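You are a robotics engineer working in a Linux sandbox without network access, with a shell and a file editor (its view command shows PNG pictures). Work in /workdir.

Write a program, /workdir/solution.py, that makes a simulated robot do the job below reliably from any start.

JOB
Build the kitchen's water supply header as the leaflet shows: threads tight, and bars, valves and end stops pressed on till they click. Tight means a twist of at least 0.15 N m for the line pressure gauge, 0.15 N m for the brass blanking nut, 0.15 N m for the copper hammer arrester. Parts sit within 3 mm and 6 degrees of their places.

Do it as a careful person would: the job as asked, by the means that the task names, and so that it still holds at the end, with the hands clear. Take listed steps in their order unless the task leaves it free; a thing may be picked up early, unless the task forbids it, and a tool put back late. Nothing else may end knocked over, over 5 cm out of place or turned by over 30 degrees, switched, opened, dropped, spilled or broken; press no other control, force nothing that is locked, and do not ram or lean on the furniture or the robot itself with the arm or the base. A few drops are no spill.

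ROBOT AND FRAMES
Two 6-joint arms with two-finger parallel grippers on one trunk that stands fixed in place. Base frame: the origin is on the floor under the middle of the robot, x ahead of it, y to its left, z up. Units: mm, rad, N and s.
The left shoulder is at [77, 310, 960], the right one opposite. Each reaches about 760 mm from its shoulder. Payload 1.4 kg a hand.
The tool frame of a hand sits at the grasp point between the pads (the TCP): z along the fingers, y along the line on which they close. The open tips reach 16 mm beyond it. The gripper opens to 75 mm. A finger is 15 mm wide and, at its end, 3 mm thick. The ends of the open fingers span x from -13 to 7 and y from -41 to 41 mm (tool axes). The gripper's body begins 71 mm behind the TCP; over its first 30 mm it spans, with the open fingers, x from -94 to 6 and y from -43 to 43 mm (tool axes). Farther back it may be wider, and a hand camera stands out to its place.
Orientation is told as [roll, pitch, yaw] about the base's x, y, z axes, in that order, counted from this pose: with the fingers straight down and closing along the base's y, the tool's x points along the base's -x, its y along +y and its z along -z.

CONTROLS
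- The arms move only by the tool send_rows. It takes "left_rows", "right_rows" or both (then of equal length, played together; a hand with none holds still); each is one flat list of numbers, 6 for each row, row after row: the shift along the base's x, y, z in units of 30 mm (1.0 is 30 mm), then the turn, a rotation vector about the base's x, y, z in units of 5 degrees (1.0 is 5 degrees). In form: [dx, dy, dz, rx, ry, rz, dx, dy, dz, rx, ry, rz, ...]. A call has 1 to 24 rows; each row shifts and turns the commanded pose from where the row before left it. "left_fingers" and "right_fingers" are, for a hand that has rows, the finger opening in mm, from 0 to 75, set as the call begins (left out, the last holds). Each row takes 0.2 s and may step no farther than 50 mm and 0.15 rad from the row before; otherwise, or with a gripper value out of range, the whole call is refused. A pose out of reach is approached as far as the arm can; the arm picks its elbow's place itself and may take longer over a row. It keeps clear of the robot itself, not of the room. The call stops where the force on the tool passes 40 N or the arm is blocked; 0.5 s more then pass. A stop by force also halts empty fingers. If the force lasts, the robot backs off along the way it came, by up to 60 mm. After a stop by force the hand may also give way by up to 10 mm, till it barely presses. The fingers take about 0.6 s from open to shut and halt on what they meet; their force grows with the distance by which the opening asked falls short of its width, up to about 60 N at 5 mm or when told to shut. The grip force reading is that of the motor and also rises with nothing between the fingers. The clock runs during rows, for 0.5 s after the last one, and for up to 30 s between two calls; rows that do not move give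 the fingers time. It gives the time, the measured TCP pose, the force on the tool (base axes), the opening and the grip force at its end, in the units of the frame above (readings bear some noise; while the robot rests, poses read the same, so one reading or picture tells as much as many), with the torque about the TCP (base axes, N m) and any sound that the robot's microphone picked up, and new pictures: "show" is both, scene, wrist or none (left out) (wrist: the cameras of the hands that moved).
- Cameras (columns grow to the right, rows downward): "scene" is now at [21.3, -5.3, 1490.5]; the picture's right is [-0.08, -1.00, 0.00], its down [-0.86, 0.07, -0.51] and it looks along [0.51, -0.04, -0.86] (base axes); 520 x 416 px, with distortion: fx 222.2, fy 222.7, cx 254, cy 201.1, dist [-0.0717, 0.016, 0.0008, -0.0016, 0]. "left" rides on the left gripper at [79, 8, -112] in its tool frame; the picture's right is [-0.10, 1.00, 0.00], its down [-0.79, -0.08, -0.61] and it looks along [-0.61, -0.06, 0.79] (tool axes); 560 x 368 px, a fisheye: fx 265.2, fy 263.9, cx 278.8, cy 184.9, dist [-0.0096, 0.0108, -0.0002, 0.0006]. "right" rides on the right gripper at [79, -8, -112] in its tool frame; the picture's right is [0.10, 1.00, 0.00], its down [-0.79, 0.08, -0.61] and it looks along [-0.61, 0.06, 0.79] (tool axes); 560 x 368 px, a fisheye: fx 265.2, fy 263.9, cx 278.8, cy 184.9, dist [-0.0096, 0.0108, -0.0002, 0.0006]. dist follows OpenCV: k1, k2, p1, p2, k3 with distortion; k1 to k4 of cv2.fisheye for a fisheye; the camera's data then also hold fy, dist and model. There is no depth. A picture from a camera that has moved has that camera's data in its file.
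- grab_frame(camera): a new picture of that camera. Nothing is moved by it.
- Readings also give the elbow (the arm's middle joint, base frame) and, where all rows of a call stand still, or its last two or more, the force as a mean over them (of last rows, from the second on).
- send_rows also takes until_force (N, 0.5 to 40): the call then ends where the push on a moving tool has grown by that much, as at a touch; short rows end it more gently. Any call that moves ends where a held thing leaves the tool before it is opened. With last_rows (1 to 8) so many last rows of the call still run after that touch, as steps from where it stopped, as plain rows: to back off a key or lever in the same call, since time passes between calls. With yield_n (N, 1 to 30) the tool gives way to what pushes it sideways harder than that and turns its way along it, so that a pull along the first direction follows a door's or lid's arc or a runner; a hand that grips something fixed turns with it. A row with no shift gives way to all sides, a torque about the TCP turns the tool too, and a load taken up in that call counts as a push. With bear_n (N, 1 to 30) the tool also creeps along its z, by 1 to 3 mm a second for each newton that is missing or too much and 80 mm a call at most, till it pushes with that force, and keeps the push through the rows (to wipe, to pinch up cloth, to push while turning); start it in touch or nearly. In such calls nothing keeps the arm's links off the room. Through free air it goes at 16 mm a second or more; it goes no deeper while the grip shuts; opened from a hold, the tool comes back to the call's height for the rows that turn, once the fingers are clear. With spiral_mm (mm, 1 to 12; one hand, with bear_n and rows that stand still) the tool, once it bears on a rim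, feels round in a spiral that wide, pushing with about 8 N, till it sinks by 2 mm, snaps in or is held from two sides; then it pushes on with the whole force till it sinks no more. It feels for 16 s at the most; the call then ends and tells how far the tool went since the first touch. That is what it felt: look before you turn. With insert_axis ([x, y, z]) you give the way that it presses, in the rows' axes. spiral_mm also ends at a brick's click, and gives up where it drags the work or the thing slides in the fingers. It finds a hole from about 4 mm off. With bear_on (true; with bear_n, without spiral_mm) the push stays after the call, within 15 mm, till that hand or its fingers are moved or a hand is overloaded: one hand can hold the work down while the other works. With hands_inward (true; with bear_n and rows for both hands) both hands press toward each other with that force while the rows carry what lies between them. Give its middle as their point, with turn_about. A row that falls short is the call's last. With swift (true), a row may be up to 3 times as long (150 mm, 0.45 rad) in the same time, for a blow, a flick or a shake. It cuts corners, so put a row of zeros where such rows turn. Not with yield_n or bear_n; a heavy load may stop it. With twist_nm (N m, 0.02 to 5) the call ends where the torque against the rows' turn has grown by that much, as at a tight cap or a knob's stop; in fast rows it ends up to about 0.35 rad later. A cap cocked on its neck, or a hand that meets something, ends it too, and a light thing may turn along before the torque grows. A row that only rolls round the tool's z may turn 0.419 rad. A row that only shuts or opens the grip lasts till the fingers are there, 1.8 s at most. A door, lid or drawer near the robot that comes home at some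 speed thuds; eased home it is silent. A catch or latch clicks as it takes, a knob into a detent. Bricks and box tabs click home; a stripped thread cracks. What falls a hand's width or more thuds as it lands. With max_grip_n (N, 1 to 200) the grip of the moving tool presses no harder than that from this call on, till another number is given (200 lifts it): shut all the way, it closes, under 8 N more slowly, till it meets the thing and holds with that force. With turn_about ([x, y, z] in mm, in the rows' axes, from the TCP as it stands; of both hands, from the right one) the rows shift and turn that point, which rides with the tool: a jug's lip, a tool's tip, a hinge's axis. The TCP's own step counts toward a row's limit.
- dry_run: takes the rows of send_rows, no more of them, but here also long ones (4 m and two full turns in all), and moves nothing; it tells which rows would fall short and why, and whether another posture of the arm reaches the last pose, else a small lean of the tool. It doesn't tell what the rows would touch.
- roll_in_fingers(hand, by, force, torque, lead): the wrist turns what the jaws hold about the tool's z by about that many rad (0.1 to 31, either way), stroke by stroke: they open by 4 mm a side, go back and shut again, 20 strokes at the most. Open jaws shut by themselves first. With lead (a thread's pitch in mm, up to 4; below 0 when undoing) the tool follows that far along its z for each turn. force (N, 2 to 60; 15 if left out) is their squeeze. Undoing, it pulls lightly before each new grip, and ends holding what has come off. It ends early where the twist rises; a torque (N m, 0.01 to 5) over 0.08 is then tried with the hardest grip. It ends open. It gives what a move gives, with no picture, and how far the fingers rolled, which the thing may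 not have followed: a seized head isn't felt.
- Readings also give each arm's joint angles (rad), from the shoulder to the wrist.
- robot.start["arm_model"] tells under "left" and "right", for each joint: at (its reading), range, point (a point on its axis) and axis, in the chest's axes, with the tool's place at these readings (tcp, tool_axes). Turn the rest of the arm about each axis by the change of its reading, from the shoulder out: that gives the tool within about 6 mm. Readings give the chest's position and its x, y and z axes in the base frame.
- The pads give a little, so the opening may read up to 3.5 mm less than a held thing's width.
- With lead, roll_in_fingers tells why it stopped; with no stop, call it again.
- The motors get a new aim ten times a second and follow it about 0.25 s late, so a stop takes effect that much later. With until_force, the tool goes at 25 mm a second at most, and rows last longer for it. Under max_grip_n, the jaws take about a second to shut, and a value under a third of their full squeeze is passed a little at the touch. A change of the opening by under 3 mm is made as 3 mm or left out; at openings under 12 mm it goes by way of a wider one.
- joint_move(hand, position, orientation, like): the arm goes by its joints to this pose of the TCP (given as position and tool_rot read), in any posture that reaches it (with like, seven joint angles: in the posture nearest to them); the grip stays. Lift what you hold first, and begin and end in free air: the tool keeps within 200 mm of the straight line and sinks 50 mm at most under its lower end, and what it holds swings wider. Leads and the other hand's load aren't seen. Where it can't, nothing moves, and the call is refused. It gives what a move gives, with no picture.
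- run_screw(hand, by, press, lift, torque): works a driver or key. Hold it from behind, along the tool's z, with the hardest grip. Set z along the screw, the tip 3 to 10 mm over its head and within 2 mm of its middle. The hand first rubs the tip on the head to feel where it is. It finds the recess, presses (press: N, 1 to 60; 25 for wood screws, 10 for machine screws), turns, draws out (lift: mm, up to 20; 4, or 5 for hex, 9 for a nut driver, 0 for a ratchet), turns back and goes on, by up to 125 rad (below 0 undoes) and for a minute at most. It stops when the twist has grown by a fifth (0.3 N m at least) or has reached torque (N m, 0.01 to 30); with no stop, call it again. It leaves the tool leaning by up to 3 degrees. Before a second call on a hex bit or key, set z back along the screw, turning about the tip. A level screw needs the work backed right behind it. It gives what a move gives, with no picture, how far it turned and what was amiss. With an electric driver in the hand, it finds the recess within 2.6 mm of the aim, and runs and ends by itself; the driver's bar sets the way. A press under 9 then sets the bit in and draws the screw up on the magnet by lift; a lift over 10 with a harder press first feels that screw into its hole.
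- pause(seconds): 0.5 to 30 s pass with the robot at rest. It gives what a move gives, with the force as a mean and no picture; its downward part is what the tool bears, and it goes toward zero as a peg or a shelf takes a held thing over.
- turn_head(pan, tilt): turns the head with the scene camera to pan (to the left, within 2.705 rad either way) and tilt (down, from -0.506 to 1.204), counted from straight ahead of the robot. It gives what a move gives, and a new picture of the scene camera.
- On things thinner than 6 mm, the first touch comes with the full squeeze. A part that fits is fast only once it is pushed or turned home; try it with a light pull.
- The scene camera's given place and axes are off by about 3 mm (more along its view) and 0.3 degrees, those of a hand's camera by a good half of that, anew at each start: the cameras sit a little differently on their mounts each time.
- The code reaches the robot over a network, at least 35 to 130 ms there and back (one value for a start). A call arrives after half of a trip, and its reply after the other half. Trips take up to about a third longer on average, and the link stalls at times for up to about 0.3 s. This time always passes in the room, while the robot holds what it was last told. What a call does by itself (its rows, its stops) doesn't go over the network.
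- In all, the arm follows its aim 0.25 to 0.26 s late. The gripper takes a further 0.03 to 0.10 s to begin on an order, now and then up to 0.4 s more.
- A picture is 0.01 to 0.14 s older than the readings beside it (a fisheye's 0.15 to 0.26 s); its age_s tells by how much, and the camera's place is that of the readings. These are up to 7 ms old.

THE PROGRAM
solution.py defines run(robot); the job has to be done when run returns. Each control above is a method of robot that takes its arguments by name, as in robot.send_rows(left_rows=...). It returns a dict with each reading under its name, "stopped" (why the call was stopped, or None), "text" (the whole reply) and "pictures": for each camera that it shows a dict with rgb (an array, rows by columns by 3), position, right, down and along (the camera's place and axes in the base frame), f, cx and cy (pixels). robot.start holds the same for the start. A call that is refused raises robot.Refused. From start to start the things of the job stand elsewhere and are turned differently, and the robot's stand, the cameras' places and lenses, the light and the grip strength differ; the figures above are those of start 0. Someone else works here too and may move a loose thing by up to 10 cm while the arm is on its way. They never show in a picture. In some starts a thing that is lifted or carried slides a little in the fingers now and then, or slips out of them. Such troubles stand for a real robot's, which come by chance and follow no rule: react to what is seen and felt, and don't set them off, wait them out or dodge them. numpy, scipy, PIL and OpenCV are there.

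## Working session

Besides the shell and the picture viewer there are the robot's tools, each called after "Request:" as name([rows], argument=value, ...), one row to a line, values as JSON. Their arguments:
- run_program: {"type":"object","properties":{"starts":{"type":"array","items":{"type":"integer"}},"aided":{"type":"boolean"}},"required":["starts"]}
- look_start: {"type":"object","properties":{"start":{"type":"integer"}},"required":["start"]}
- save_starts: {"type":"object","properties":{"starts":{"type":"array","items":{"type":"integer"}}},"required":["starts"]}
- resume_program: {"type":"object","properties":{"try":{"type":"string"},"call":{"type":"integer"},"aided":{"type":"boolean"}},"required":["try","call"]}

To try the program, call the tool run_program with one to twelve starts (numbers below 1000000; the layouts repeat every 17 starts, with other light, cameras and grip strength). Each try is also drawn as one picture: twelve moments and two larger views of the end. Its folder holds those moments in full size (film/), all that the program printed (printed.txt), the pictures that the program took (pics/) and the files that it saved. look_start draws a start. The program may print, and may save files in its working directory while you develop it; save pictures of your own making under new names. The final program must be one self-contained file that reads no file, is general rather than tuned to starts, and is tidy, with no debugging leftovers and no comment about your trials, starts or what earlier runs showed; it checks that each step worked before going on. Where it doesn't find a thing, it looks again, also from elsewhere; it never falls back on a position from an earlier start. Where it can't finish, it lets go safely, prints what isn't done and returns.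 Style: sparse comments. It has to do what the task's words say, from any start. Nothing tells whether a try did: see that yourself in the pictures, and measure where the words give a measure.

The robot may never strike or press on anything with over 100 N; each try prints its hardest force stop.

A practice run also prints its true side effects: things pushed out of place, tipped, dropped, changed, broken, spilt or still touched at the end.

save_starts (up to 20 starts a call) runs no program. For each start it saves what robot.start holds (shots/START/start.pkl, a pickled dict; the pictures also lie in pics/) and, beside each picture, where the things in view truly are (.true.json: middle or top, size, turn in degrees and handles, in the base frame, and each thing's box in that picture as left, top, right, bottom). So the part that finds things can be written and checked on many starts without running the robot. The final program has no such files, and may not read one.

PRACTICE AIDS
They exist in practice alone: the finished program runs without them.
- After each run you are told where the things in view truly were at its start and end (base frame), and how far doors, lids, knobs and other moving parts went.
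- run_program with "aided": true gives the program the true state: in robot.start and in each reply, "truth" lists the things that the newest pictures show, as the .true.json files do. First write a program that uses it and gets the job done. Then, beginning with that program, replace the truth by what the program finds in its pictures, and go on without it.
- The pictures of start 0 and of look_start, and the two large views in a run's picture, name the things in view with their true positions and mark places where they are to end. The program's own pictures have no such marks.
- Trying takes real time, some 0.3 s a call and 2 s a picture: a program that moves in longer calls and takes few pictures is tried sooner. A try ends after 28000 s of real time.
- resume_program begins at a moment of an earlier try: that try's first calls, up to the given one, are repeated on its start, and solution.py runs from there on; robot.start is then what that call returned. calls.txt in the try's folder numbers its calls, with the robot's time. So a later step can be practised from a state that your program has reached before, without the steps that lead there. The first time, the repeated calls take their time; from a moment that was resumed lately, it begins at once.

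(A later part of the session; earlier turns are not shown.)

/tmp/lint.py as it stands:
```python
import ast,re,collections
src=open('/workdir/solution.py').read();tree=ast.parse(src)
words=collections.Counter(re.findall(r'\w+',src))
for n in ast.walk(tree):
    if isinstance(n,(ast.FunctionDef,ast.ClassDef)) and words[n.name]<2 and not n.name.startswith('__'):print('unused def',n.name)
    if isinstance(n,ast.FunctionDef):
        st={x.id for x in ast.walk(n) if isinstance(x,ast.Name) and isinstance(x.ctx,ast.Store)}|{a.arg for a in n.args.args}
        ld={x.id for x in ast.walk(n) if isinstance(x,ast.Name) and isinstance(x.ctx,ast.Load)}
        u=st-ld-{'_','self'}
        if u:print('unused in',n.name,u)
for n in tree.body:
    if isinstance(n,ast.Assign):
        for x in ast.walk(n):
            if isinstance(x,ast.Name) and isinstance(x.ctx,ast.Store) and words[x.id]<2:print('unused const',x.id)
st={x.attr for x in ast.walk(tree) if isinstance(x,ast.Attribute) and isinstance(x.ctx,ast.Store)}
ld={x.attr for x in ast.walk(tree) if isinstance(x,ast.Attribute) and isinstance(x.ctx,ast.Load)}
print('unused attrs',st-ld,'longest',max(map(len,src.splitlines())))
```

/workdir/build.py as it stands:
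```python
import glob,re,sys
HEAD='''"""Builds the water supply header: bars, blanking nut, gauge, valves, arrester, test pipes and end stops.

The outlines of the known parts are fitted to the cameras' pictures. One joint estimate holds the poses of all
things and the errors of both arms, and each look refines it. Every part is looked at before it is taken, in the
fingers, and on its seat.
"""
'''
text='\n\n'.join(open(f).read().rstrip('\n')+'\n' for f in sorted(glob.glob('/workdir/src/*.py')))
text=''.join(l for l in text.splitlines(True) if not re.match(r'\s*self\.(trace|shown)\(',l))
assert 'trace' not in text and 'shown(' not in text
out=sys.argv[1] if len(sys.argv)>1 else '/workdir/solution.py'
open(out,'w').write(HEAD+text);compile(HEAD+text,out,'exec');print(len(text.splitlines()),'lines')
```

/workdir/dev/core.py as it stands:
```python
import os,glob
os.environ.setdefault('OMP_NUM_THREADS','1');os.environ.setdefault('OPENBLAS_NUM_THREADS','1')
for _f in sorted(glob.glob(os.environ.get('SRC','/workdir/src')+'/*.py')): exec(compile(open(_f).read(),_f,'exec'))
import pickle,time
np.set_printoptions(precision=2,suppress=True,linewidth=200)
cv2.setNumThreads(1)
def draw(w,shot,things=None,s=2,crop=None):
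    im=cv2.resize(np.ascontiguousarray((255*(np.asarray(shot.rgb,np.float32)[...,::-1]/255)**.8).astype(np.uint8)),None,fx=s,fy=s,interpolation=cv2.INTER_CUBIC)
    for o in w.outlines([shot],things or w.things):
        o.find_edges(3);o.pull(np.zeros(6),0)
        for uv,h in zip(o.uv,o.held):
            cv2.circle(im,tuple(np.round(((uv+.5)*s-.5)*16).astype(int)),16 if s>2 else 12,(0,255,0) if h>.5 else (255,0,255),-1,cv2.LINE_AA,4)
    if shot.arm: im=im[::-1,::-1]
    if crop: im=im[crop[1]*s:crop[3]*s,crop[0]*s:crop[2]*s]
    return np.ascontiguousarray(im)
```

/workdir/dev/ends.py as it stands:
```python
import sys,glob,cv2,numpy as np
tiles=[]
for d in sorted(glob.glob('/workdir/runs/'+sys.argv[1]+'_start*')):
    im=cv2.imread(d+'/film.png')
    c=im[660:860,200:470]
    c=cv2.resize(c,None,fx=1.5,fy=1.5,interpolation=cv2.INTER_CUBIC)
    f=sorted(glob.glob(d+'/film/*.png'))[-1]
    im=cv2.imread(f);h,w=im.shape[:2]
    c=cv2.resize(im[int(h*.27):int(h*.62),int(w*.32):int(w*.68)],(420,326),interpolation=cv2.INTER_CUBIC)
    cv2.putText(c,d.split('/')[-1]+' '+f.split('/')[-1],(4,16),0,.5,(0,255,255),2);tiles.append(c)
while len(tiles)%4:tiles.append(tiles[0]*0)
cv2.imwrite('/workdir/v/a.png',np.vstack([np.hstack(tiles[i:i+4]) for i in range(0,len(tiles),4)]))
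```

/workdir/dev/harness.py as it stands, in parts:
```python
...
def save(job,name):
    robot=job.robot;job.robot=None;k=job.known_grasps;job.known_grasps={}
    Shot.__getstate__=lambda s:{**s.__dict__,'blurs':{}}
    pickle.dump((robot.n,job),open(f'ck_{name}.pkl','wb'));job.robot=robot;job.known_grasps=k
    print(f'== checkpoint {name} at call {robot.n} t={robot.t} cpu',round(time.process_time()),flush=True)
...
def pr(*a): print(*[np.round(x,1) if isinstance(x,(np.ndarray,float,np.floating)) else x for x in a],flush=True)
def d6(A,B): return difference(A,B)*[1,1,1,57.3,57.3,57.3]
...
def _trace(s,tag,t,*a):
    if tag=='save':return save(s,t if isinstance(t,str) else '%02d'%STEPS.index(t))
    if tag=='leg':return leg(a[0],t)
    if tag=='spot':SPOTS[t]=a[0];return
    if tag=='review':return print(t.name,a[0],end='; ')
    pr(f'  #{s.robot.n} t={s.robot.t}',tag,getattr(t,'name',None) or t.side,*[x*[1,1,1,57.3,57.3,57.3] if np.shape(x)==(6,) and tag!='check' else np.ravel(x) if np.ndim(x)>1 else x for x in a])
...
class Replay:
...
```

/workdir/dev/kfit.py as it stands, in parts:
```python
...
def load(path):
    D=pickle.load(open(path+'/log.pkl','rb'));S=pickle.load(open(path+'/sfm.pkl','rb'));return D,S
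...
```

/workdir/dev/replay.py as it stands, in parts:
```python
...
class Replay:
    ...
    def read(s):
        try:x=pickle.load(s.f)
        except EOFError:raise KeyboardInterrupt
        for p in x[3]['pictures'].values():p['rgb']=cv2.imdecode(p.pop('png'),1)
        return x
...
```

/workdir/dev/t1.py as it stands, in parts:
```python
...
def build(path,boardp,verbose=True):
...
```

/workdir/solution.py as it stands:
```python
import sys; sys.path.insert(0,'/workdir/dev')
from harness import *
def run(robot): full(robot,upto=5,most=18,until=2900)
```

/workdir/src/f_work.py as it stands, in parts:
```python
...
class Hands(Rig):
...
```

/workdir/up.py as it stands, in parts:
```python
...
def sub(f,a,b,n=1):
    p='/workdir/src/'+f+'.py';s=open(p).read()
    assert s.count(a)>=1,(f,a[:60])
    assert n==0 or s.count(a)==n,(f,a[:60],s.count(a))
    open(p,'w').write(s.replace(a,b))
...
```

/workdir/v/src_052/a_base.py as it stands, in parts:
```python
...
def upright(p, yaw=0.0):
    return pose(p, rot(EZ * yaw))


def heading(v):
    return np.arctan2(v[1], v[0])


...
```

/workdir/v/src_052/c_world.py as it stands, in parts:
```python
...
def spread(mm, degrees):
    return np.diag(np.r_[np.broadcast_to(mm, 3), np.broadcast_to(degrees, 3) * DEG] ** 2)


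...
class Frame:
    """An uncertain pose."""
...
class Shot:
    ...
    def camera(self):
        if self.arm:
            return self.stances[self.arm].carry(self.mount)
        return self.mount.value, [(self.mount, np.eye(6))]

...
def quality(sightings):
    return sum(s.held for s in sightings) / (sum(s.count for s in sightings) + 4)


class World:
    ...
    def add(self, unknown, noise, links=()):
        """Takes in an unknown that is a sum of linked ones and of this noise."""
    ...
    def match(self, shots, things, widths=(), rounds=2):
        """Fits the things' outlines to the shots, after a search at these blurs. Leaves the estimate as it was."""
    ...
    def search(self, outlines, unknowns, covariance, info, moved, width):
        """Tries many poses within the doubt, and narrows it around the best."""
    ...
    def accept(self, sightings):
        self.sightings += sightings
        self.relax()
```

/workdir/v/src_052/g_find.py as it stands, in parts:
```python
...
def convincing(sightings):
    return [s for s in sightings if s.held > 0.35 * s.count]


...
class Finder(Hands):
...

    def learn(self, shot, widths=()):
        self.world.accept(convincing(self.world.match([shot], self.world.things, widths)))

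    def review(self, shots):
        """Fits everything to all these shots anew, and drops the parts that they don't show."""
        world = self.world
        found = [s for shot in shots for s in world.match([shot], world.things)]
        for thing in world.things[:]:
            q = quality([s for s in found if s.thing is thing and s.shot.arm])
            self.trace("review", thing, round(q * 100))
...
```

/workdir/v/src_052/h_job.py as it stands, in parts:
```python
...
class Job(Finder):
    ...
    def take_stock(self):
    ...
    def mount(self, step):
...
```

```bash
cd /workdir; grep -e examine -e "look nut" runs/052_start319/log.txt | cut -c1-130 | head -16; awk '/stroke gauge/{on=1} /checkpoint 03/{on=0} on' runs/052_start319/log.txt | tail -9 | cut -c1-120; python3 - <<'E'
import glob,re,numpy as np
R=[]
for f in glob.glob('/workdir/runs/0[345]*/log.txt'):
    for l in open(f):
        if 'checkpoint stock' in l:break
        m=re.search(r'examine nut \[(.*?)\] \[.*?\] \d+ (\d+) (-?\d+) (-?\d+)',l)
        if m and int(m[2])>38:R.append((int(m[3]),int(m[2]),int(m[4]),f.split('/')[3][4:],round(float(m[1].split()[1]))))
print(len(R),sorted(R)[:14])
E
```

```text
board 72; tray 67; red bar 64; arrester 62; stop 61; stop 64; stop 62; stop 62; stop 61; tray 67; blue bar 58; red valve 70; blue 
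  #54 t=94.3 examine nut [432.7 538.6 738.2] [-0. -0.  1.] 7 58 39 10 False
  #117 look nut q [63, 62, 63] [434.  539.1 738.5] [-0.1 -0.3 38.2]
  #123 look nut q [64, 38, 65] [591.2  19.8 817.4] [ -0.2   0.2 -29.4] inhand [ 1.  -0.1 16. ] (19, 40)
  #126 look nut q [61, 45, 61] [589.   19.3 802.1] [ -0.1  -0.7 -29.5] inhand [ 1.8  0.1 15.7] (19, 40)
  #128 look nut q [63, 62, 62] [589.4  20.1 802. ] [ -0.4  -0.6 -83.3] inhand [ 2.3  0.2 15.4] (19, 38)
  #133 look nut q [58, 57, 57, 57, 56, 57] [589.2  18.5 801.9] [ -0.1  -0.2 -83.8]
  #152 look nut q [59, 55, 58] [588.7  18.3 800.4] [  0.3  -0.3 -83.3]
  #169 look nut q [57, 57, 56, 56, 53, 57] [588.6  18.  798.8] [ -0.3  -0.1 -80.7]
  #187 look nut q [57, 59, 58] [588.5  18.1 797.6] [  0.2  -0.4 -84.1]
  #204 look nut q [61, 61, 61] [588.1  17.9 796.2] [  0.6  -0.3 -84. ]
  #222 look nut q [60, 60, 60] [588.3  17.9 794.8] [  0.3  -0.3 -84.3]
  #227 look nut q [61, 53, 61] [588.1  17.9 794.6] [   0.6    0.4 -174.2]
  #232 look nut q [61, 60, 61] [588.4  17.7 794. ] [-0.6  0.1 94.9]
  #248 look nut q [66, 44, 56] [588.3  17.9 793.8] [ 0.2 -0.1  5.5]
  #257 look nut q [63, 59, 49] [588.7  17.9 793.6] [  0.1  -0.3 -29.4]
  #378 t=637.6 turn right [-0.2  0.   2.4 -0.   0.1  1.5] 2.6 2.7 [ 3.6 -0.2  3.7] 47.8
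  #379 t=638.6 turn right [-0.1 -0.2  2.2 -0.1  0.2  1.2] 3.2 3.3 [2.6 0.3 3.9] 47.8
  #380 t=639.5 turn right [-0.9  1.   2.2 -0.2  0.2  5.2] 9.6 9.7 [ 3.  -1.7  3.8] 47.8
  #383 look gauge q [72, 72, 69] [488.8 -41.6 792.7] [-0.1 -0.  22.5]
  #383 t=643.4 screw gauge 12 -0.1 1 60.0 1.0
  #385 t=646.2 turn right [ 0.3 -0.7  1.4  0.  -0.6  3.4] 12.0 12.0 [-0.7 -3.   2.8] 48.6
  #388 look gauge q [72, 67, 65] [488.7 -41.6 792.7] [-0.2  0.1 22.6]
  #388 t=648.6 screw gauge 13 -0.1 1 64.0 1.0
the gauge is tight at 1.10 N m
88 [(13, 39, 0, 'start123', 130), (13, 39, 0, 'start150', 298), (13, 40, 0, 'start225', 131), (16, 40, 0, 'start21', 139), (17, 41, 0, 'start184', 324), (17, 41, 0, 'start21', 138), (18, 42, 0, 'start116', 308), (20, 43, 0, 'start133', 312), (21, 45, 0, 'start183', 536), (22, 45, 0, 'start183', 536), (25, 46, 0, 'start235', 310), (25, 46, 58, 'start133', 312), (26, 47, 58, 'start235', 313), (28, 48, 46, 'start150', 308)]
```

```bash
cd /workdir/dev; ls -d ../v/src_0[34]* ../runs/*_start183 | tr '\n' ' '; grep "examine nut" ../runs/*_start183/log.txt | cut -c1-120 | head -4; cat > t72.py <<'E'
from harness import *
run=sys.argv[1]
f=open(f'/workdir/runs/{run}/calls.pkl','rb');st=pickle.load(f)[3]
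for p in st['pictures'].values():p['rgb']=cv2.imdecode(p.pop('png'),1)
r=Replay(run,0);r.start=st
Hands.shown=lambda *a:None;Hands.trace=lambda *a:None
job=Job(r)
mo=Finder.make_out
def make_out(s,thing,poses,shots):
    if thing.kind=='nut' and poses[0][1,3]>500:
        s.case=(thing,poses,shots);os.chdir('/workdir/v');save(s,'nut183')
        fr,found=mo(s,thing,poses,shots);T=found[0].shot.camera()[0]@found[0].T
        pr('joint',round(quality(found)*100),[round(x.held) for x in found],T[:3,3],heading(T[:3,0])/DEG)
        for sh in ([shots[0]],[shots[1]],shots):
            for spin in(0,20,40):
                T2,_,fo=s.fit(thing,[T@upright(0,spin*DEG)],sh,(3,1.5));pr(len(sh),spin,round(quality(fo)*100),T2[:3,3],heading(T2[:3,0])/DEG)
        sys.exit()
    return mo(s,thing,poses,shots)
Finder.make_out=make_out
job.build()
E
SRC=/workdir/v/src_039 python3 t72.py 039_start183 2>&1 | tail -12 | cut -c1-150
```

```text
../runs/039_start183 ../v/src_030 ../v/src_031 ../v/src_032 ../v/src_035 ../v/src_036 ../v/src_038 ../v/src_039 ../v/src_044 ../v/src_046   #54 t=93.3 examine nut [436.7 536.  738.7] [ 0. -0.  1.] 7 45 21 0
  #54 t=93.3 examine nut [436.8 536.1 738.8] [ 0. -0.  1.] 7 45 22 0
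  #59 t=105.0 examine nut [435.2 535.1 740.5] [-0.  0.  1.] 7 52 35 10
== checkpoint nut183 at call 54 t=93.3 cpu 22
joint 45 [16, 43] [436.9 536.1 738. ] -22.2
1 0 61 [429.5 535.  739. ] -19.9
1 20 62 [429.5 534.9 738.9] -19.2
1 40 61 [429.4 534.9 739.1] 39.8
1 0 63 [437.1 535.5 738.1] -21.8
1 20 63 [437.1 535.5 737.8] -22.0
1 40 63 [437.  535.5 738.1] 38.2
2 0 44 [437.  536.1 737.8] -22.1
2 20 45 [434.9 535.8 736.6] -21.2
2 40 45 [437.  536.2 737.6] 37.8
```

```bash
cd /workdir/dev; cat > t73.py <<'E'
from harness import *
run=sys.argv[1]
f=open(f'/workdir/runs/{run}/calls.pkl','rb');st=pickle.load(f)[3]
for p in st['pictures'].values():p['rgb']=cv2.imdecode(p.pop('png'),1)
r=Replay(run,0);r.start=st
Hands.shown=lambda *a:None;Hands.trace=lambda *a:None
job=Job(r);le=Finder.learn
def learn(s,shot,widths=()):
    if r.n>43:
        w,sh=copy.deepcopy((s.world,shot),{id(s):s});C0=sh.camera()[0]
        S0=w.match([sh],w.things)
        m=w.add(Frame(C0.copy()),spread(8,2));sh.mount,sh.arm=m,None
        S=w.match([sh],w.things,(6,3,1.5));w.accept(convincing(S))
        pr(r.n,shot.arm.side,shot.arm.q/DEG,'as is',round(quality(S0)*100),sum(x.count for x in S0),'free',round(quality(S)*100),d6(m.value,C0))
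    le(s,shot,widths)
    if r.n>=59:sys.exit()
Finder.learn=learn
job.build()
E
SRC=/workdir/v/src_039 python3 t73.py 039_start183 2>&1 | tail -8 | cut -c1-170; grep -n "def match" -A42 ../src/c_world.py | cut -d- -f2- | cut -c1-150
```

```text
44 right [ -6.3  16.5 108.   49.7  86.  -35.5] as is 60 1102 free 60 [0.1 0.3 0.4 0.1 0.2 0. ]
47 left [21.3 47.2 65.4 72.4 88.4 22.5] as is 73 1438 free 74 [-0.3  0.3  0.  -0.   0.  -0.2]
49 left [  23.2   34.5   83.2   71.3   73.9 -105.9] as is 71 737 free 71 [ 1.9  1.7 -0.7 -0.1  0.1  0.1]
51 left [-27.5  64.   36.1  84.7  88.4 -25.7] as is 21 746 free 70 [ 8.8  1.2 -2.  -0.2  0.2  0.1]
54 left [-32.9  43.7  70.1  74.   98.4 109. ] as is 66 111 free 64 [ 1.6 -0.  -0.1 -0.1  0.6 -0.2]
56 left [-39.1  61.2  41.6  81.9  88.6  52.5] as is 61 9 free 62 [ 0.6  0.3  0.5 -0.  -0.2  0.1]
59 left [ -30.9   47.2   65.    75.6   79.3 -109.7] as is 74 233 free 74 [-0.7 -0.4  0.   0.   0.2  0. ]
296:    def match(self, shots, things, widths=(), rounds=2):
        """Fits the things' outlines to the shots, after a search at these blurs. Leaves the estimate as it was."""
        unknowns = list(dict.fromkeys(u for s in shots for t in things for u, _ in s.relative(t.frame, t.holder)[1]))
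        values = [u.value for u in unknowns]
        covariance = self.doubt(unknowns)
        info, moved, sightings = spd_inverse(covariance), np.zeros(len(covariance)), []

        def advance(step):
            moved[:] += step
            for u, part in zip(unknowns, step.reshape(-1, 6)):
                u.move(part)

        for width in widths:
            outlines = self.outlines(shots, things, min(width, 2.0))
            if outlines:
                step, covariance = self.search(outlines, unknowns, covariance, info, moved, width)
                advance(step)
        for turn in range(rounds):
            outlines = self.outlines(shots, things)
            gains = [self.gains(o, unknowns) for o in outlines]
            doubts = [np.minimum(np.einsum("ni,ij,nj->n", o.J, G @ covariance @ G.T, o.J), 9 / 9 ** turn)
                      for o, G in zip(outlines, gains)]
            for o, doubt in zip(outlines, doubts):
                o.find_edges(np.clip(np.ceil(2.5 * np.sqrt(doubt.max())), 3, 7))
            step = np.zeros(len(moved))
            for cooling in (1, 1, 0.4, 0.15, 0.05, 0, 0)[3 * (turn > 0):]:
                H, g = info.copy(), -info @ (moved + step)
                for o, G, doubt in zip(outlines, gains, doubts):
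                    own_H, own_g = o.pull(G @ step, cooling * doubt)
                    H, g = H + G.T @ own_H @ G, g + G.T @ own_g
                step += spd_inverse(H) @ g
            sightings = [Sighting(o, G @ step) for o, G in zip(outlines, gains)]
            advance(step)
        for u, value in zip(unknowns, values):
            u.value = value
        return sightings

    def search(self, outlines, unknowns, covariance, info, moved, width):
        """Tries many poses within the doubt, and narrows it around the best."""
        gains = [self.gains(o, unknowns) for o in outlines]
        root = np.linalg.cholesky(covariance)
        seen = sum(root.T @ G.T @ o.J.T @ o.J @ G @ root for o, G in zip(outlines, gains))
        count = sum(len(o.uv) for o in outlines)
```

```bash
cd /workdir; cat > /tmp/u5.py <<'E'
from up import *
sub('g_find','''    def learn(self, shot, widths=()):
        self.world.accept(convincing(self.world.match([shot], self.world.things, widths)))
''','''    def learn(self, shot, widths=()):
        """Learns from the known things in a shot. If they fit badly without a search, the shot is placed by them alone."""
        world = self.world
        found = world.match([shot], world.things, widths)
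        if not widths and quality(found) < 0.5 and sum(s.count for s in found) > 50:
            shot.mount = world.add(Frame(shot.mount.value), spread(5, 0.1), [(shot.mount, np.eye(6))])
            found = world.match([shot], world.things, (6, 3, 1.5))
        world.accept(convincing(found))
''')
E
PYTHONPATH=. python3 /tmp/u5.py; cd dev; cat > t74.py <<'E'
from harness import *
import re,textwrap
run,N=sys.argv[1],int(sys.argv[2])
f=open(f'/workdir/runs/{run}/calls.pkl','rb');st=pickle.load(f)[3]
for p in st['pictures'].values():p['rgb']=cv2.imdecode(p.pop('png'),1)
r=Replay(run,0);r.start=st
import harness
Hands.shown=lambda *a:None;Hands.trace=lambda s,tag,*a:harness._trace(s,tag,*a) if tag=='examine' else None
exec(textwrap.dedent(re.search(r'    def learn.*?\n\n',open('/workdir/src/g_find.py').read(),re.S)[0]));Finder.learn=learn
def hook(n):
    if n>=N:sys.exit()
r.hook=hook
Job(r).take_stock()
E
SRC=/workdir/v/src_039 python3 t74.py 039_start183 54 2>&1 | tail -3 | cut -c1-150; python3 mock.py 025_start74/ck_stock.pkl 2>&1 | grep -E "Error|line|^[a-z]" | head -5
```

```text
  #49 t=77.2 examine gauge [403.1 134.6 739. ] [0. 0. 1.] 26 78 54 0
  #54 t=93.3 examine nut [437.3 534.9 739.2] [0. 0. 1.] 7 66 50 17
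the nut is tight at 0.45 N m
something is in the way at the gauge
the gauge is tight at 0.45 N m
the arrester is tight at 0.45 N m
```

```bash
cd /workdir; python3 build.py; python3 /tmp/lint.py; cp solution.py v/built_053.py; rm -rf v/src_053; cp -r src v/src_053; md5sum solution.py
```

```text
2271 lines
unused attrs set() longest 143
01a6f943e2c59943a702595fc1c85ad2  solution.py
```

Request:
run_program(starts=[408,409,410,411,412,413,414,415], aided=false)

```text
start 408: the program ran to its end; ended at 1474 s after 862 calls; force stops 0; side effects: none; picture: runs/053_start408/film.png
truly, at the start (base frame, mm): red test pipe middle [367.0, -225.0, 787.0], turned -91.0 degrees; red test pipe middle [535.0, -227.0, 787.0], turned -91.0 degrees; blue test pipe middle [423.0, -226.0, 787.0], turned -91.0 degrees; blue test pipe middle [591.0, -228.0, 787.0], turned -91.0 degrees; blue test pipe middle [479.0, -226.0, 787.0], turned -91.0 degrees; red header bar middle [461.0, 421.0, 773.0], turned 6.0 degrees; red push-fit valve middle [319.0, -287.0, 755.0], turned -164.0 degrees; brass end stop middle [365.0, 268.0, 763.0], turned -84.0 degrees; red push-fit valve middle [535.0, -299.0, 779.0], turned -1.0 degrees; brass end stop middle [532.0, 285.0, 763.0], turned -84.0 degrees; blue header bar middle [477.0, -364.0, 773.0], turned -1.0 degrees; blue push-fit valve middle [423.0, -298.0, 779.0], turned -1.0 degrees; brass end stop middle [420.0, 274.0, 763.0], turned -84.0 degrees; blue push-fit valve middle [591.0, -300.0, 779.0], turned -1.0 degrees; brass end stop middle [588.0, 290.0, 763.0], turned -84.0 degrees; blue push-fit valve middle [479.0, -298.0, 779.0], turned -1.0 degrees
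truly, at the end (base frame, mm): red test pipe middle [588.0, 29.0, 868.0], turned -61.0 degrees; red test pipe middle [589.0, 90.0, 868.0], turned -142.0 degrees; blue test pipe middle [489.0, 30.0, 868.0], turned -8.0 degrees; blue test pipe middle [488.0, 90.0, 868.0], turned -84.0 degrees; blue test pipe middle [488.0, -30.0, 868.0], turned -42.0 degrees; red header bar middle [588.0, 11.0, 789.0], turned -90.0 degrees; red push-fit valve middle [582.0, 90.0, 823.0], turned -90.0 degrees; brass end stop middle [488.0, 90.0, 900.0], turned -40.0 degrees; red push-fit valve middle [582.0, 30.0, 823.0], turned -90.0 degrees; brass end stop middle [488.0, -31.0, 900.0], turned -108.0 degrees; blue header bar middle [488.0, 11.0, 789.0], turned -90.0 degrees; blue push-fit valve middle [482.0, -30.0, 823.0], turned -90.0 degrees; brass end stop middle [489.0, 30.0, 900.0], turned 172.0 degrees; blue push-fit valve middle [482.0, 90.0, 823.0], turned -90.0 degrees; brass end stop middle [589.0, 90.0, 900.0], turned -99.0 degrees; blue push-fit valve middle [482.0, 30.0, 823.0], turned -91.0 degrees
the nut is tight at 0.27 N m
the gauge is tight at 0.91 N m
the arrester is tight at 0.69 N m
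The header is built.

start 409: the program ran to its end; ended at 1463 s after 867 calls; force stops 0; side effects: none; picture: runs/053_start409/film.png
truly, at the start (base frame, mm): red test pipe middle [373.0, -218.0, 787.0], turned -97.0 degrees; red test pipe middle [540.0, -238.0, 787.0], turned -97.0 degrees; blue test pipe middle [428.0, -225.0, 787.0], turned -97.0 degrees; blue test pipe middle [595.0, -245.0, 787.0], turned -97.0 degrees; blue test pipe middle [484.0, -231.0, 787.0], turned -97.0 degrees; red header bar middle [456.0, 388.0, 773.0], turned 1.0 degrees; red push-fit valve middle [364.0, -289.0, 779.0], turned -7.0 degrees; brass end stop middle [348.0, 244.0, 763.0], turned -89.0 degrees; red push-fit valve middle [531.0, -309.0, 779.0], turned -7.0 degrees; brass end stop middle [516.0, 248.0, 763.0], turned -89.0 degrees; blue header bar middle [467.0, -368.0, 773.0], turned -7.0 degrees; blue push-fit valve middle [420.0, -296.0, 779.0], turned -7.0 degrees; brass end stop middle [404.0, 245.0, 763.0], turned -89.0 degrees; blue push-fit valve middle [587.0, -316.0, 779.0], turned -7.0 degrees; brass end stop middle [572.0, 249.0, 763.0], turned -89.0 degrees; blue push-fit valve middle [475.0, -303.0, 779.0], turned -7.0 degrees
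truly, at the end (base frame, mm): red test pipe middle [588.0, 29.0, 868.0], turned -71.0 degrees; red test pipe middle [588.0, 90.0, 868.0], turned -146.0 degrees; blue test pipe middle [488.0, 30.0, 868.0], turned -21.0 degrees; blue test pipe middle [488.0, 90.0, 868.0], turned -90.0 degrees; blue test pipe middle [488.0, -31.0, 868.0], turned -47.0 degrees; red header bar middle [588.0, 11.0, 789.0], turned -90.0 degrees; red push-fit valve middle [582.0, 30.0, 823.0], turned -90.0 degrees; brass end stop middle [488.0, 90.0, 900.0], turned 180.0 degrees; red push-fit valve middle [582.0, 90.0, 823.0], turned -90.0 degrees; brass end stop middle [588.0, 29.0, 900.0], turned -170.0 degrees; blue header bar middle [488.0, 11.0, 789.0], turned -90.0 degrees; blue push-fit valve middle [482.0, -30.0, 823.0], turned -90.0 degrees; brass end stop middle [488.0, 30.0, 900.0], turned -52.0 degrees; blue push-fit valve middle [482.0, 90.0, 823.0], turned -91.0 degrees; brass end stop middle [488.0, -31.0, 900.0], turned -129.0 degrees; blue push-fit valve middle [482.0, 30.0, 823.0], turned -90.0 degrees
the nut is tight at 0.30 N m
the gauge is tight at 0.29 N m
the arrester is tight at 0.44 N m
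the stop isn't where it was
The header is built.

start 410: the program ran to its end; ended at 1386 s after 845 calls; force stops 0; side effects: none; picture: runs/053_start410/film.png
truly, at the start (base frame, mm): red test pipe middle [376.0, -206.0, 787.0], turned -95.0 degrees; red test pipe middle [543.0, -221.0, 787.0], turned -95.0 degrees; blue test pipe middle [432.0, -211.0, 787.0], turned -95.0 degrees; blue test pipe middle [599.0, -227.0, 787.0], turned -95.0 degrees; blue test pipe middle [488.0, -216.0, 787.0], turned -95.0 degrees; red header bar middle [467.0, 409.0, 773.0], turned 1.0 degrees; red push-fit valve middle [356.0, -267.0, 763.0], turned 171.0 degrees; brass end stop middle [359.0, 265.0, 763.0], turned -89.0 degrees; red push-fit valve middle [537.0, -293.0, 779.0], turned -5.0 degrees; brass end stop middle [527.0, 268.0, 763.0], turned -89.0 degrees; blue header bar middle [474.0, -353.0, 773.0], turned -5.0 degrees; blue push-fit valve middle [425.0, -283.0, 779.0], turned -5.0 degrees; brass end stop middle [415.0, 266.0, 763.0], turned -89.0 degrees; blue push-fit valve middle [593.0, -298.0, 779.0], turned -5.0 degrees; brass end stop middle [583.0, 270.0, 763.0], turned -89.0 degrees; blue push-fit valve middle [481.0, -288.0, 779.0], turned -5.0 degrees
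truly, at the end (base frame, mm): red test pipe middle [589.0, 80.0, 868.0], turned -55.0 degrees; red test pipe middle [589.0, 140.0, 868.0], turned -145.0 degrees; blue test pipe middle [488.0, 80.0, 868.0], turned -6.0 degrees; blue test pipe middle [488.0, 140.0, 868.0], turned -68.0 degrees; blue test pipe middle [488.0, 20.0, 868.0], turned -110.0 degrees; red header bar middle [588.0, 61.0, 789.0], turned -90.0 degrees; red push-fit valve middle [582.0, 140.0, 823.0], turned -90.0 degrees; brass end stop middle [488.0, 140.0, 900.0], turned -41.0 degrees; red push-fit valve middle [582.0, 80.0, 823.0], turned -90.0 degrees; brass end stop middle [589.0, 80.0, 900.0], turned -66.0 degrees; blue header bar middle [488.0, 61.0, 789.0], turned -90.0 degrees; blue push-fit valve middle [482.0, 20.0, 823.0], turned -91.0 degrees; brass end stop middle [488.0, 80.0, 900.0], turned -43.0 degrees; blue push-fit valve middle [482.0, 140.0, 823.0], turned -91.0 degrees; brass end stop middle [488.0, 20.0, 900.0], turned -128.0 degrees; blue push-fit valve middle [482.0, 80.0, 823.0], turned -90.0 degrees
the nut is tight at 0.40 N m
the gauge is tight at 0.76 N m
the arrester is tight at 0.59 N m
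The header is built.

start 411: the program ran to its end; ended at 1513 s after 900 calls; force stops 0; side effects: none; picture: runs/053_start411/film.png
truly, at the start (base frame, mm): red test pipe middle [373.0, -213.0, 787.0], turned -92.0 degrees; red test pipe middle [541.0, -220.0, 787.0], turned -92.0 degrees; blue test pipe middle [429.0, -215.0, 787.0], turned -92.0 degrees; blue test pipe middle [597.0, -222.0, 787.0], turned -92.0 degrees; blue test pipe middle [485.0, -217.0, 787.0], turned -92.0 degrees; red header bar middle [470.0, 356.0, 773.0], turned 4.0 degrees; red push-fit valve middle [370.0, -285.0, 779.0], turned -2.0 degrees; brass end stop middle [370.0, 206.0, 763.0], turned -86.0 degrees; red push-fit valve middle [538.0, -292.0, 779.0], turned -2.0 degrees; brass end stop middle [537.0, 219.0, 763.0], turned -86.0 degrees; blue header bar middle [479.0, -355.0, 773.0], turned -2.0 degrees; blue push-fit valve middle [426.0, -287.0, 779.0], turned -2.0 degrees; brass end stop middle [426.0, 211.0, 763.0], turned -86.0 degrees; blue push-fit valve middle [594.0, -294.0, 779.0], turned -2.0 degrees; brass end stop middle [593.0, 223.0, 763.0], turned -86.0 degrees; blue push-fit valve middle [482.0, -289.0, 779.0], turned -2.0 degrees
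truly, at the end (base frame, mm): red test pipe middle [588.0, 30.0, 868.0], turned -69.0 degrees; red test pipe middle [588.0, 90.0, 868.0], turned -131.0 degrees; blue test pipe middle [489.0, 30.0, 868.0], turned -12.0 degrees; blue test pipe middle [488.0, 89.0, 868.0], turned -86.0 degrees; blue test pipe middle [488.0, -31.0, 868.0], turned -77.0 degrees; red header bar middle [588.0, 11.0, 789.0], turned -90.0 degrees; red push-fit valve middle [582.0, 30.0, 823.0], turned -90.0 degrees; brass end stop middle [488.0, 89.0, 900.0], turned 175.0 degrees; red push-fit valve middle [582.0, 90.0, 823.0], turned -90.0 degrees; brass end stop middle [588.0, 30.0, 900.0], turned -129.0 degrees; blue header bar middle [488.0, 11.0, 789.0], turned -90.0 degrees; blue push-fit valve middle [482.0, -30.0, 823.0], turned -91.0 degrees; brass end stop middle [489.0, 30.0, 900.0], turned -162.0 degrees; blue push-fit valve middle [482.0, 90.0, 823.0], turned -90.0 degrees; brass end stop middle [488.0, -31.0, 900.0], turned -120.0 degrees; blue push-fit valve middle [482.0, 30.0, 823.0], turned -91.0 degrees
the nut isn't where it was
the nut is tight at 0.56 N m
the gauge is tight at 0.43 N m
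the arrester is tight at 0.52 N m
The header is built.

start 412: the program ran to its end; ended at 1570 s after 967 calls; force stops 0; side effects: none; picture: runs/053_start412/film.png
truly, at the start (base frame, mm): red test pipe middle [368.0, -292.0, 787.0], turned -87.0 degrees; red test pipe middle [536.0, -283.0, 787.0], turned -87.0 degrees; blue test pipe middle [424.0, -289.0, 787.0], turned -87.0 degrees; blue test pipe middle [592.0, -280.0, 787.0], turned -87.0 degrees; blue test pipe middle [480.0, -286.0, 787.0], turned -87.0 degrees; red header bar middle [479.0, 325.0, 773.0], turned 0.0 degrees; red push-fit valve middle [354.0, -351.0, 763.0], turned -177.0 degrees; brass end stop middle [330.0, 136.0, 753.0], turned 56.0 degrees; red push-fit valve middle [540.0, -355.0, 779.0], turned 3.0 degrees; brass end stop middle [536.0, 183.0, 763.0], turned -90.0 degrees; blue header bar middle [487.0, -424.0, 773.0], turned 3.0 degrees; blue push-fit valve middle [428.0, -361.0, 779.0], turned 3.0 degrees; brass end stop middle [424.0, 183.0, 763.0], turned -90.0 degrees; blue push-fit valve middle [596.0, -352.0, 779.0], turned 3.0 degrees; brass end stop middle [592.0, 183.0, 763.0], turned -90.0 degrees; blue push-fit valve middle [484.0, -358.0, 779.0], turned 3.0 degrees
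truly, at the end (base frame, mm): red test pipe middle [588.0, -20.0, 868.0], turned 12.0 degrees; red test pipe middle [588.0, 39.0, 868.0], turned -126.0 degrees; blue test pipe middle [488.0, -20.0, 868.0], turned -35.0 degrees; blue test pipe middle [488.0, 39.0, 868.0], turned -79.0 degrees; blue test pipe middle [488.0, -80.0, 868.0], turned -65.0 degrees; red header bar middle [588.0, -39.0, 789.0], turned -90.0 degrees; red push-fit valve middle [582.0, 40.0, 823.0], turned -91.0 degrees; brass end stop middle [488.0, -80.0, 900.0], turned 25.0 degrees; red push-fit valve middle [582.0, -20.0, 823.0], turned -89.0 degrees; brass end stop middle [588.0, 39.0, 900.0], turned -150.0 degrees; blue header bar middle [488.0, -39.0, 789.0], turned -90.0 degrees; blue push-fit valve middle [482.0, -20.0, 823.0], turned -90.0 degrees; brass end stop middle [588.0, -20.0, 900.0], turned -108.0 degrees; blue push-fit valve middle [482.0, 40.0, 823.0], turned -90.0 degrees; brass end stop middle [488.0, 40.0, 900.0], turned -108.0 degrees; blue push-fit valve middle [482.0, -80.0, 823.0], turned -90.0 degrees
the nut is tight at 0.61 N m
the gauge is tight at 0.34 N m
the arrester is tight at 0.71 N m
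The header is built.

start 413: the program ran to its end; ended at 1550 s after 918 calls; force stops 0; side effects: none; picture: runs/053_start413/film.png
truly, at the start (base frame, mm): red test pipe middle [354.0, -190.0, 787.0], turned -85.0 degrees; red test pipe middle [521.0, -177.0, 787.0], turned -85.0 degrees; blue test pipe middle [410.0, -185.0, 787.0], turned -85.0 degrees; blue test pipe middle [577.0, -172.0, 787.0], turned -85.0 degrees; blue test pipe middle [466.0, -181.0, 787.0], turned -85.0 degrees; red header bar middle [494.0, 473.0, 773.0], turned 2.0 degrees; red push-fit valve middle [341.0, -249.0, 763.0], turned 163.0 degrees; brass end stop middle [387.0, 328.0, 763.0], turned -88.0 degrees; red push-fit valve middle [527.0, -248.0, 779.0], turned 5.0 degrees; brass end stop middle [555.0, 332.0, 763.0], turned -88.0 degrees; blue header bar middle [474.0, -358.0, 770.0], turned -10.0 degrees; blue push-fit valve middle [416.0, -257.0, 779.0], turned 5.0 degrees; brass end stop middle [443.0, 329.0, 763.0], turned -88.0 degrees; blue push-fit valve middle [583.0, -244.0, 779.0], turned 5.0 degrees; brass end stop middle [611.0, 334.0, 763.0], turned -88.0 degrees; blue push-fit valve middle [471.0, -253.0, 779.0], turned 5.0 degrees
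truly, at the end (base frame, mm): red test pipe middle [589.0, 130.0, 868.0], turned -43.0 degrees; red test pipe middle [588.0, 190.0, 868.0], turned -42.0 degrees; blue test pipe middle [488.0, 130.0, 868.0], turned -21.0 degrees; blue test pipe middle [488.0, 190.0, 868.0], turned -100.0 degrees; blue test pipe middle [488.0, 70.0, 868.0], turned -5.0 degrees; red header bar middle [588.0, 111.0, 789.0], turned -90.0 degrees; red push-fit valve middle [582.0, 190.0, 823.0], turned -90.0 degrees; brass end stop middle [488.0, 69.0, 900.0], turned 165.0 degrees; red push-fit valve middle [582.0, 130.0, 823.0], turned -90.0 degrees; brass end stop middle [588.0, 190.0, 900.0], turned -102.0 degrees; blue header bar middle [488.0, 111.0, 789.0], turned -90.0 degrees; blue push-fit valve middle [482.0, 70.0, 823.0], turned -91.0 degrees; brass end stop middle [488.0, 130.0, 900.0], turned -89.0 degrees; blue push-fit valve middle [482.0, 190.0, 823.0], turned -90.0 degrees; brass end stop middle [488.0, 190.0, 900.0], turned -100.0 degrees; blue push-fit valve middle [482.0, 130.0, 823.0], turned -92.0 degrees
the nut is tight at 0.36 N m
the gauge is tight at 0.68 N m
the arrester is tight at 0.61 N m
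The header is built.

start 414: the program ran to its end; ended at 1586 s after 923 calls; force stops 0; side effects: none; picture: runs/053_start414/film.png
truly, at the start (base frame, mm): red test pipe middle [412.0, -253.0, 787.0], turned -94.0 degrees; red test pipe middle [579.0, -264.0, 787.0], turned -94.0 degrees; blue test pipe middle [468.0, -256.0, 787.0], turned -94.0 degrees; blue test pipe middle [635.0, -268.0, 787.0], turned -94.0 degrees; blue test pipe middle [524.0, -260.0, 787.0], turned -94.0 degrees; red header bar middle [524.0, 406.0, 773.0], turned -6.0 degrees; red push-fit valve middle [357.0, -318.0, 754.0], turned 144.0 degrees; brass end stop middle [399.0, 276.0, 763.0], turned -96.0 degrees; red push-fit valve middle [575.0, -336.0, 779.0], turned -4.0 degrees; brass end stop middle [566.0, 259.0, 763.0], turned -96.0 degrees; blue header bar middle [531.0, -436.0, 771.0], turned 19.0 degrees; blue push-fit valve middle [463.0, -328.0, 779.0], turned -4.0 degrees; brass end stop middle [455.0, 270.0, 763.0], turned -96.0 degrees; blue push-fit valve middle [630.0, -339.0, 779.0], turned -4.0 degrees; brass end stop middle [622.0, 253.0, 763.0], turned -96.0 degrees; blue push-fit valve middle [519.0, -332.0, 779.0], turned -4.0 degrees
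truly, at the end (base frame, mm): red test pipe middle [638.0, 30.0, 868.0], turned -61.0 degrees; red test pipe middle [638.0, 90.0, 868.0], turned -134.0 degrees; blue test pipe middle [538.0, 30.0, 868.0], turned -4.0 degrees; blue test pipe middle [538.0, 89.0, 868.0], turned -74.0 degrees; blue test pipe middle [538.0, -30.0, 868.0], turned -80.0 degrees; red header bar middle [638.0, 11.0, 789.0], turned -90.0 degrees; red push-fit valve middle [632.0, 90.0, 823.0], turned -90.0 degrees; brass end stop middle [538.0, -30.0, 900.0], turned -49.0 degrees; red push-fit valve middle [632.0, 29.0, 823.0], turned -87.0 degrees; brass end stop middle [638.0, 30.0, 900.0], turned -86.0 degrees; blue header bar middle [538.0, 11.0, 789.0], turned -90.0 degrees; blue push-fit valve middle [532.0, 30.0, 823.0], turned -90.0 degrees; brass end stop middle [638.0, 90.0, 900.0], turned -49.0 degrees; blue push-fit valve middle [532.0, 90.0, 823.0], turned -89.0 degrees; brass end stop middle [538.0, 89.0, 900.0], turned -116.0 degrees; blue push-fit valve middle [532.0, -30.0, 823.0], turned -90.0 degrees
the nut is tight at 0.52 N m
the gauge is tight at 0.98 N m
the arrester is tight at 0.43 N m
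the stop isn't where it was
The header is built.

start 415: the program ran to its end; ended at 1751 s after 1035 calls; force stops 0; side effects: none; picture: runs/053_start415/film.png
truly, at the start (base frame, mm): red test pipe middle [402.0, -213.0, 787.0], turned -89.0 degrees; red test pipe middle [570.0, -211.0, 787.0], turned -89.0 degrees; blue test pipe middle [458.0, -212.0, 787.0], turned -89.0 degrees; blue test pipe middle [626.0, -210.0, 787.0], turned -89.0 degrees; blue test pipe middle [514.0, -212.0, 787.0], turned -89.0 degrees; red header bar middle [523.0, 405.0, 773.0], turned 2.0 degrees; red push-fit valve middle [403.0, -285.0, 779.0], turned 1.0 degrees; brass end stop middle [417.0, 258.0, 763.0], turned -88.0 degrees; red push-fit valve middle [571.0, -283.0, 779.0], turned 1.0 degrees; brass end stop middle [585.0, 265.0, 763.0], turned -88.0 degrees; blue header bar middle [515.0, -350.0, 773.0], turned 1.0 degrees; blue push-fit valve middle [459.0, -284.0, 779.0], turned 1.0 degrees; brass end stop middle [473.0, 260.0, 763.0], turned -88.0 degrees; blue push-fit valve middle [627.0, -282.0, 779.0], turned 1.0 degrees; brass end stop middle [641.0, 267.0, 763.0], turned -88.0 degrees; blue push-fit valve middle [515.0, -284.0, 779.0], turned 1.0 degrees
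truly, at the end (base frame, mm): red test pipe middle [638.0, 80.0, 868.0], turned -46.0 degrees; red test pipe middle [638.0, 140.0, 868.0], turned -61.0 degrees; blue test pipe middle [538.0, 80.0, 868.0], turned 1.0 degrees; blue test pipe middle [539.0, 140.0, 868.0], turned -77.0 degrees; blue test pipe middle [538.0, 20.0, 868.0], turned -112.0 degrees; red header bar middle [638.0, 61.0, 789.0], turned -90.0 degrees; red push-fit valve middle [632.0, 80.0, 823.0], turned -90.0 degrees; brass end stop middle [538.0, 80.0, 900.0], turned -90.0 degrees; red push-fit valve middle [632.0, 140.0, 823.0], turned -90.0 degrees; brass end stop middle [638.0, 80.0, 900.0], turned -140.0 degrees; blue header bar middle [538.0, 61.0, 789.0], turned -90.0 degrees; blue push-fit valve middle [532.0, 80.0, 823.0], turned -91.0 degrees; brass end stop middle [538.0, 20.0, 900.0], turned 176.0 degrees; blue push-fit valve middle [532.0, 140.0, 823.0], turned -89.0 degrees; brass end stop middle [539.0, 140.0, 900.0], turned -95.0 degrees; blue push-fit valve middle [532.0, 20.0, 823.0], turned -90.0 degrees
stopped in row 1 (left hand): the held thing left the tool; the commanded pose is now the measured one
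the red bar isn't in the fingers
the nut is tight at 0.20 N m
the gauge is tight at 0.37 N m
stopped in row 6 (left hand): the held thing left the tool; the commanded pose is now the measured one
the red valve isn't in the fingers
the arrester is tight at 0.33 N m
stopped in row 4 (right hand): the held thing left the tool; the commanded pose is now the measured one
the stop isn't in the fingers
The header is built.
```

```bash
cd /workdir && md5sum solution.py v/built_053.py && wc -l solution.py && python3 dev/ends.py 053
```

```text
01a6f943e2c59943a702595fc1c85ad2  solution.py
01a6f943e2c59943a702595fc1c85ad2  v/built_053.py
2277 solution.py
```

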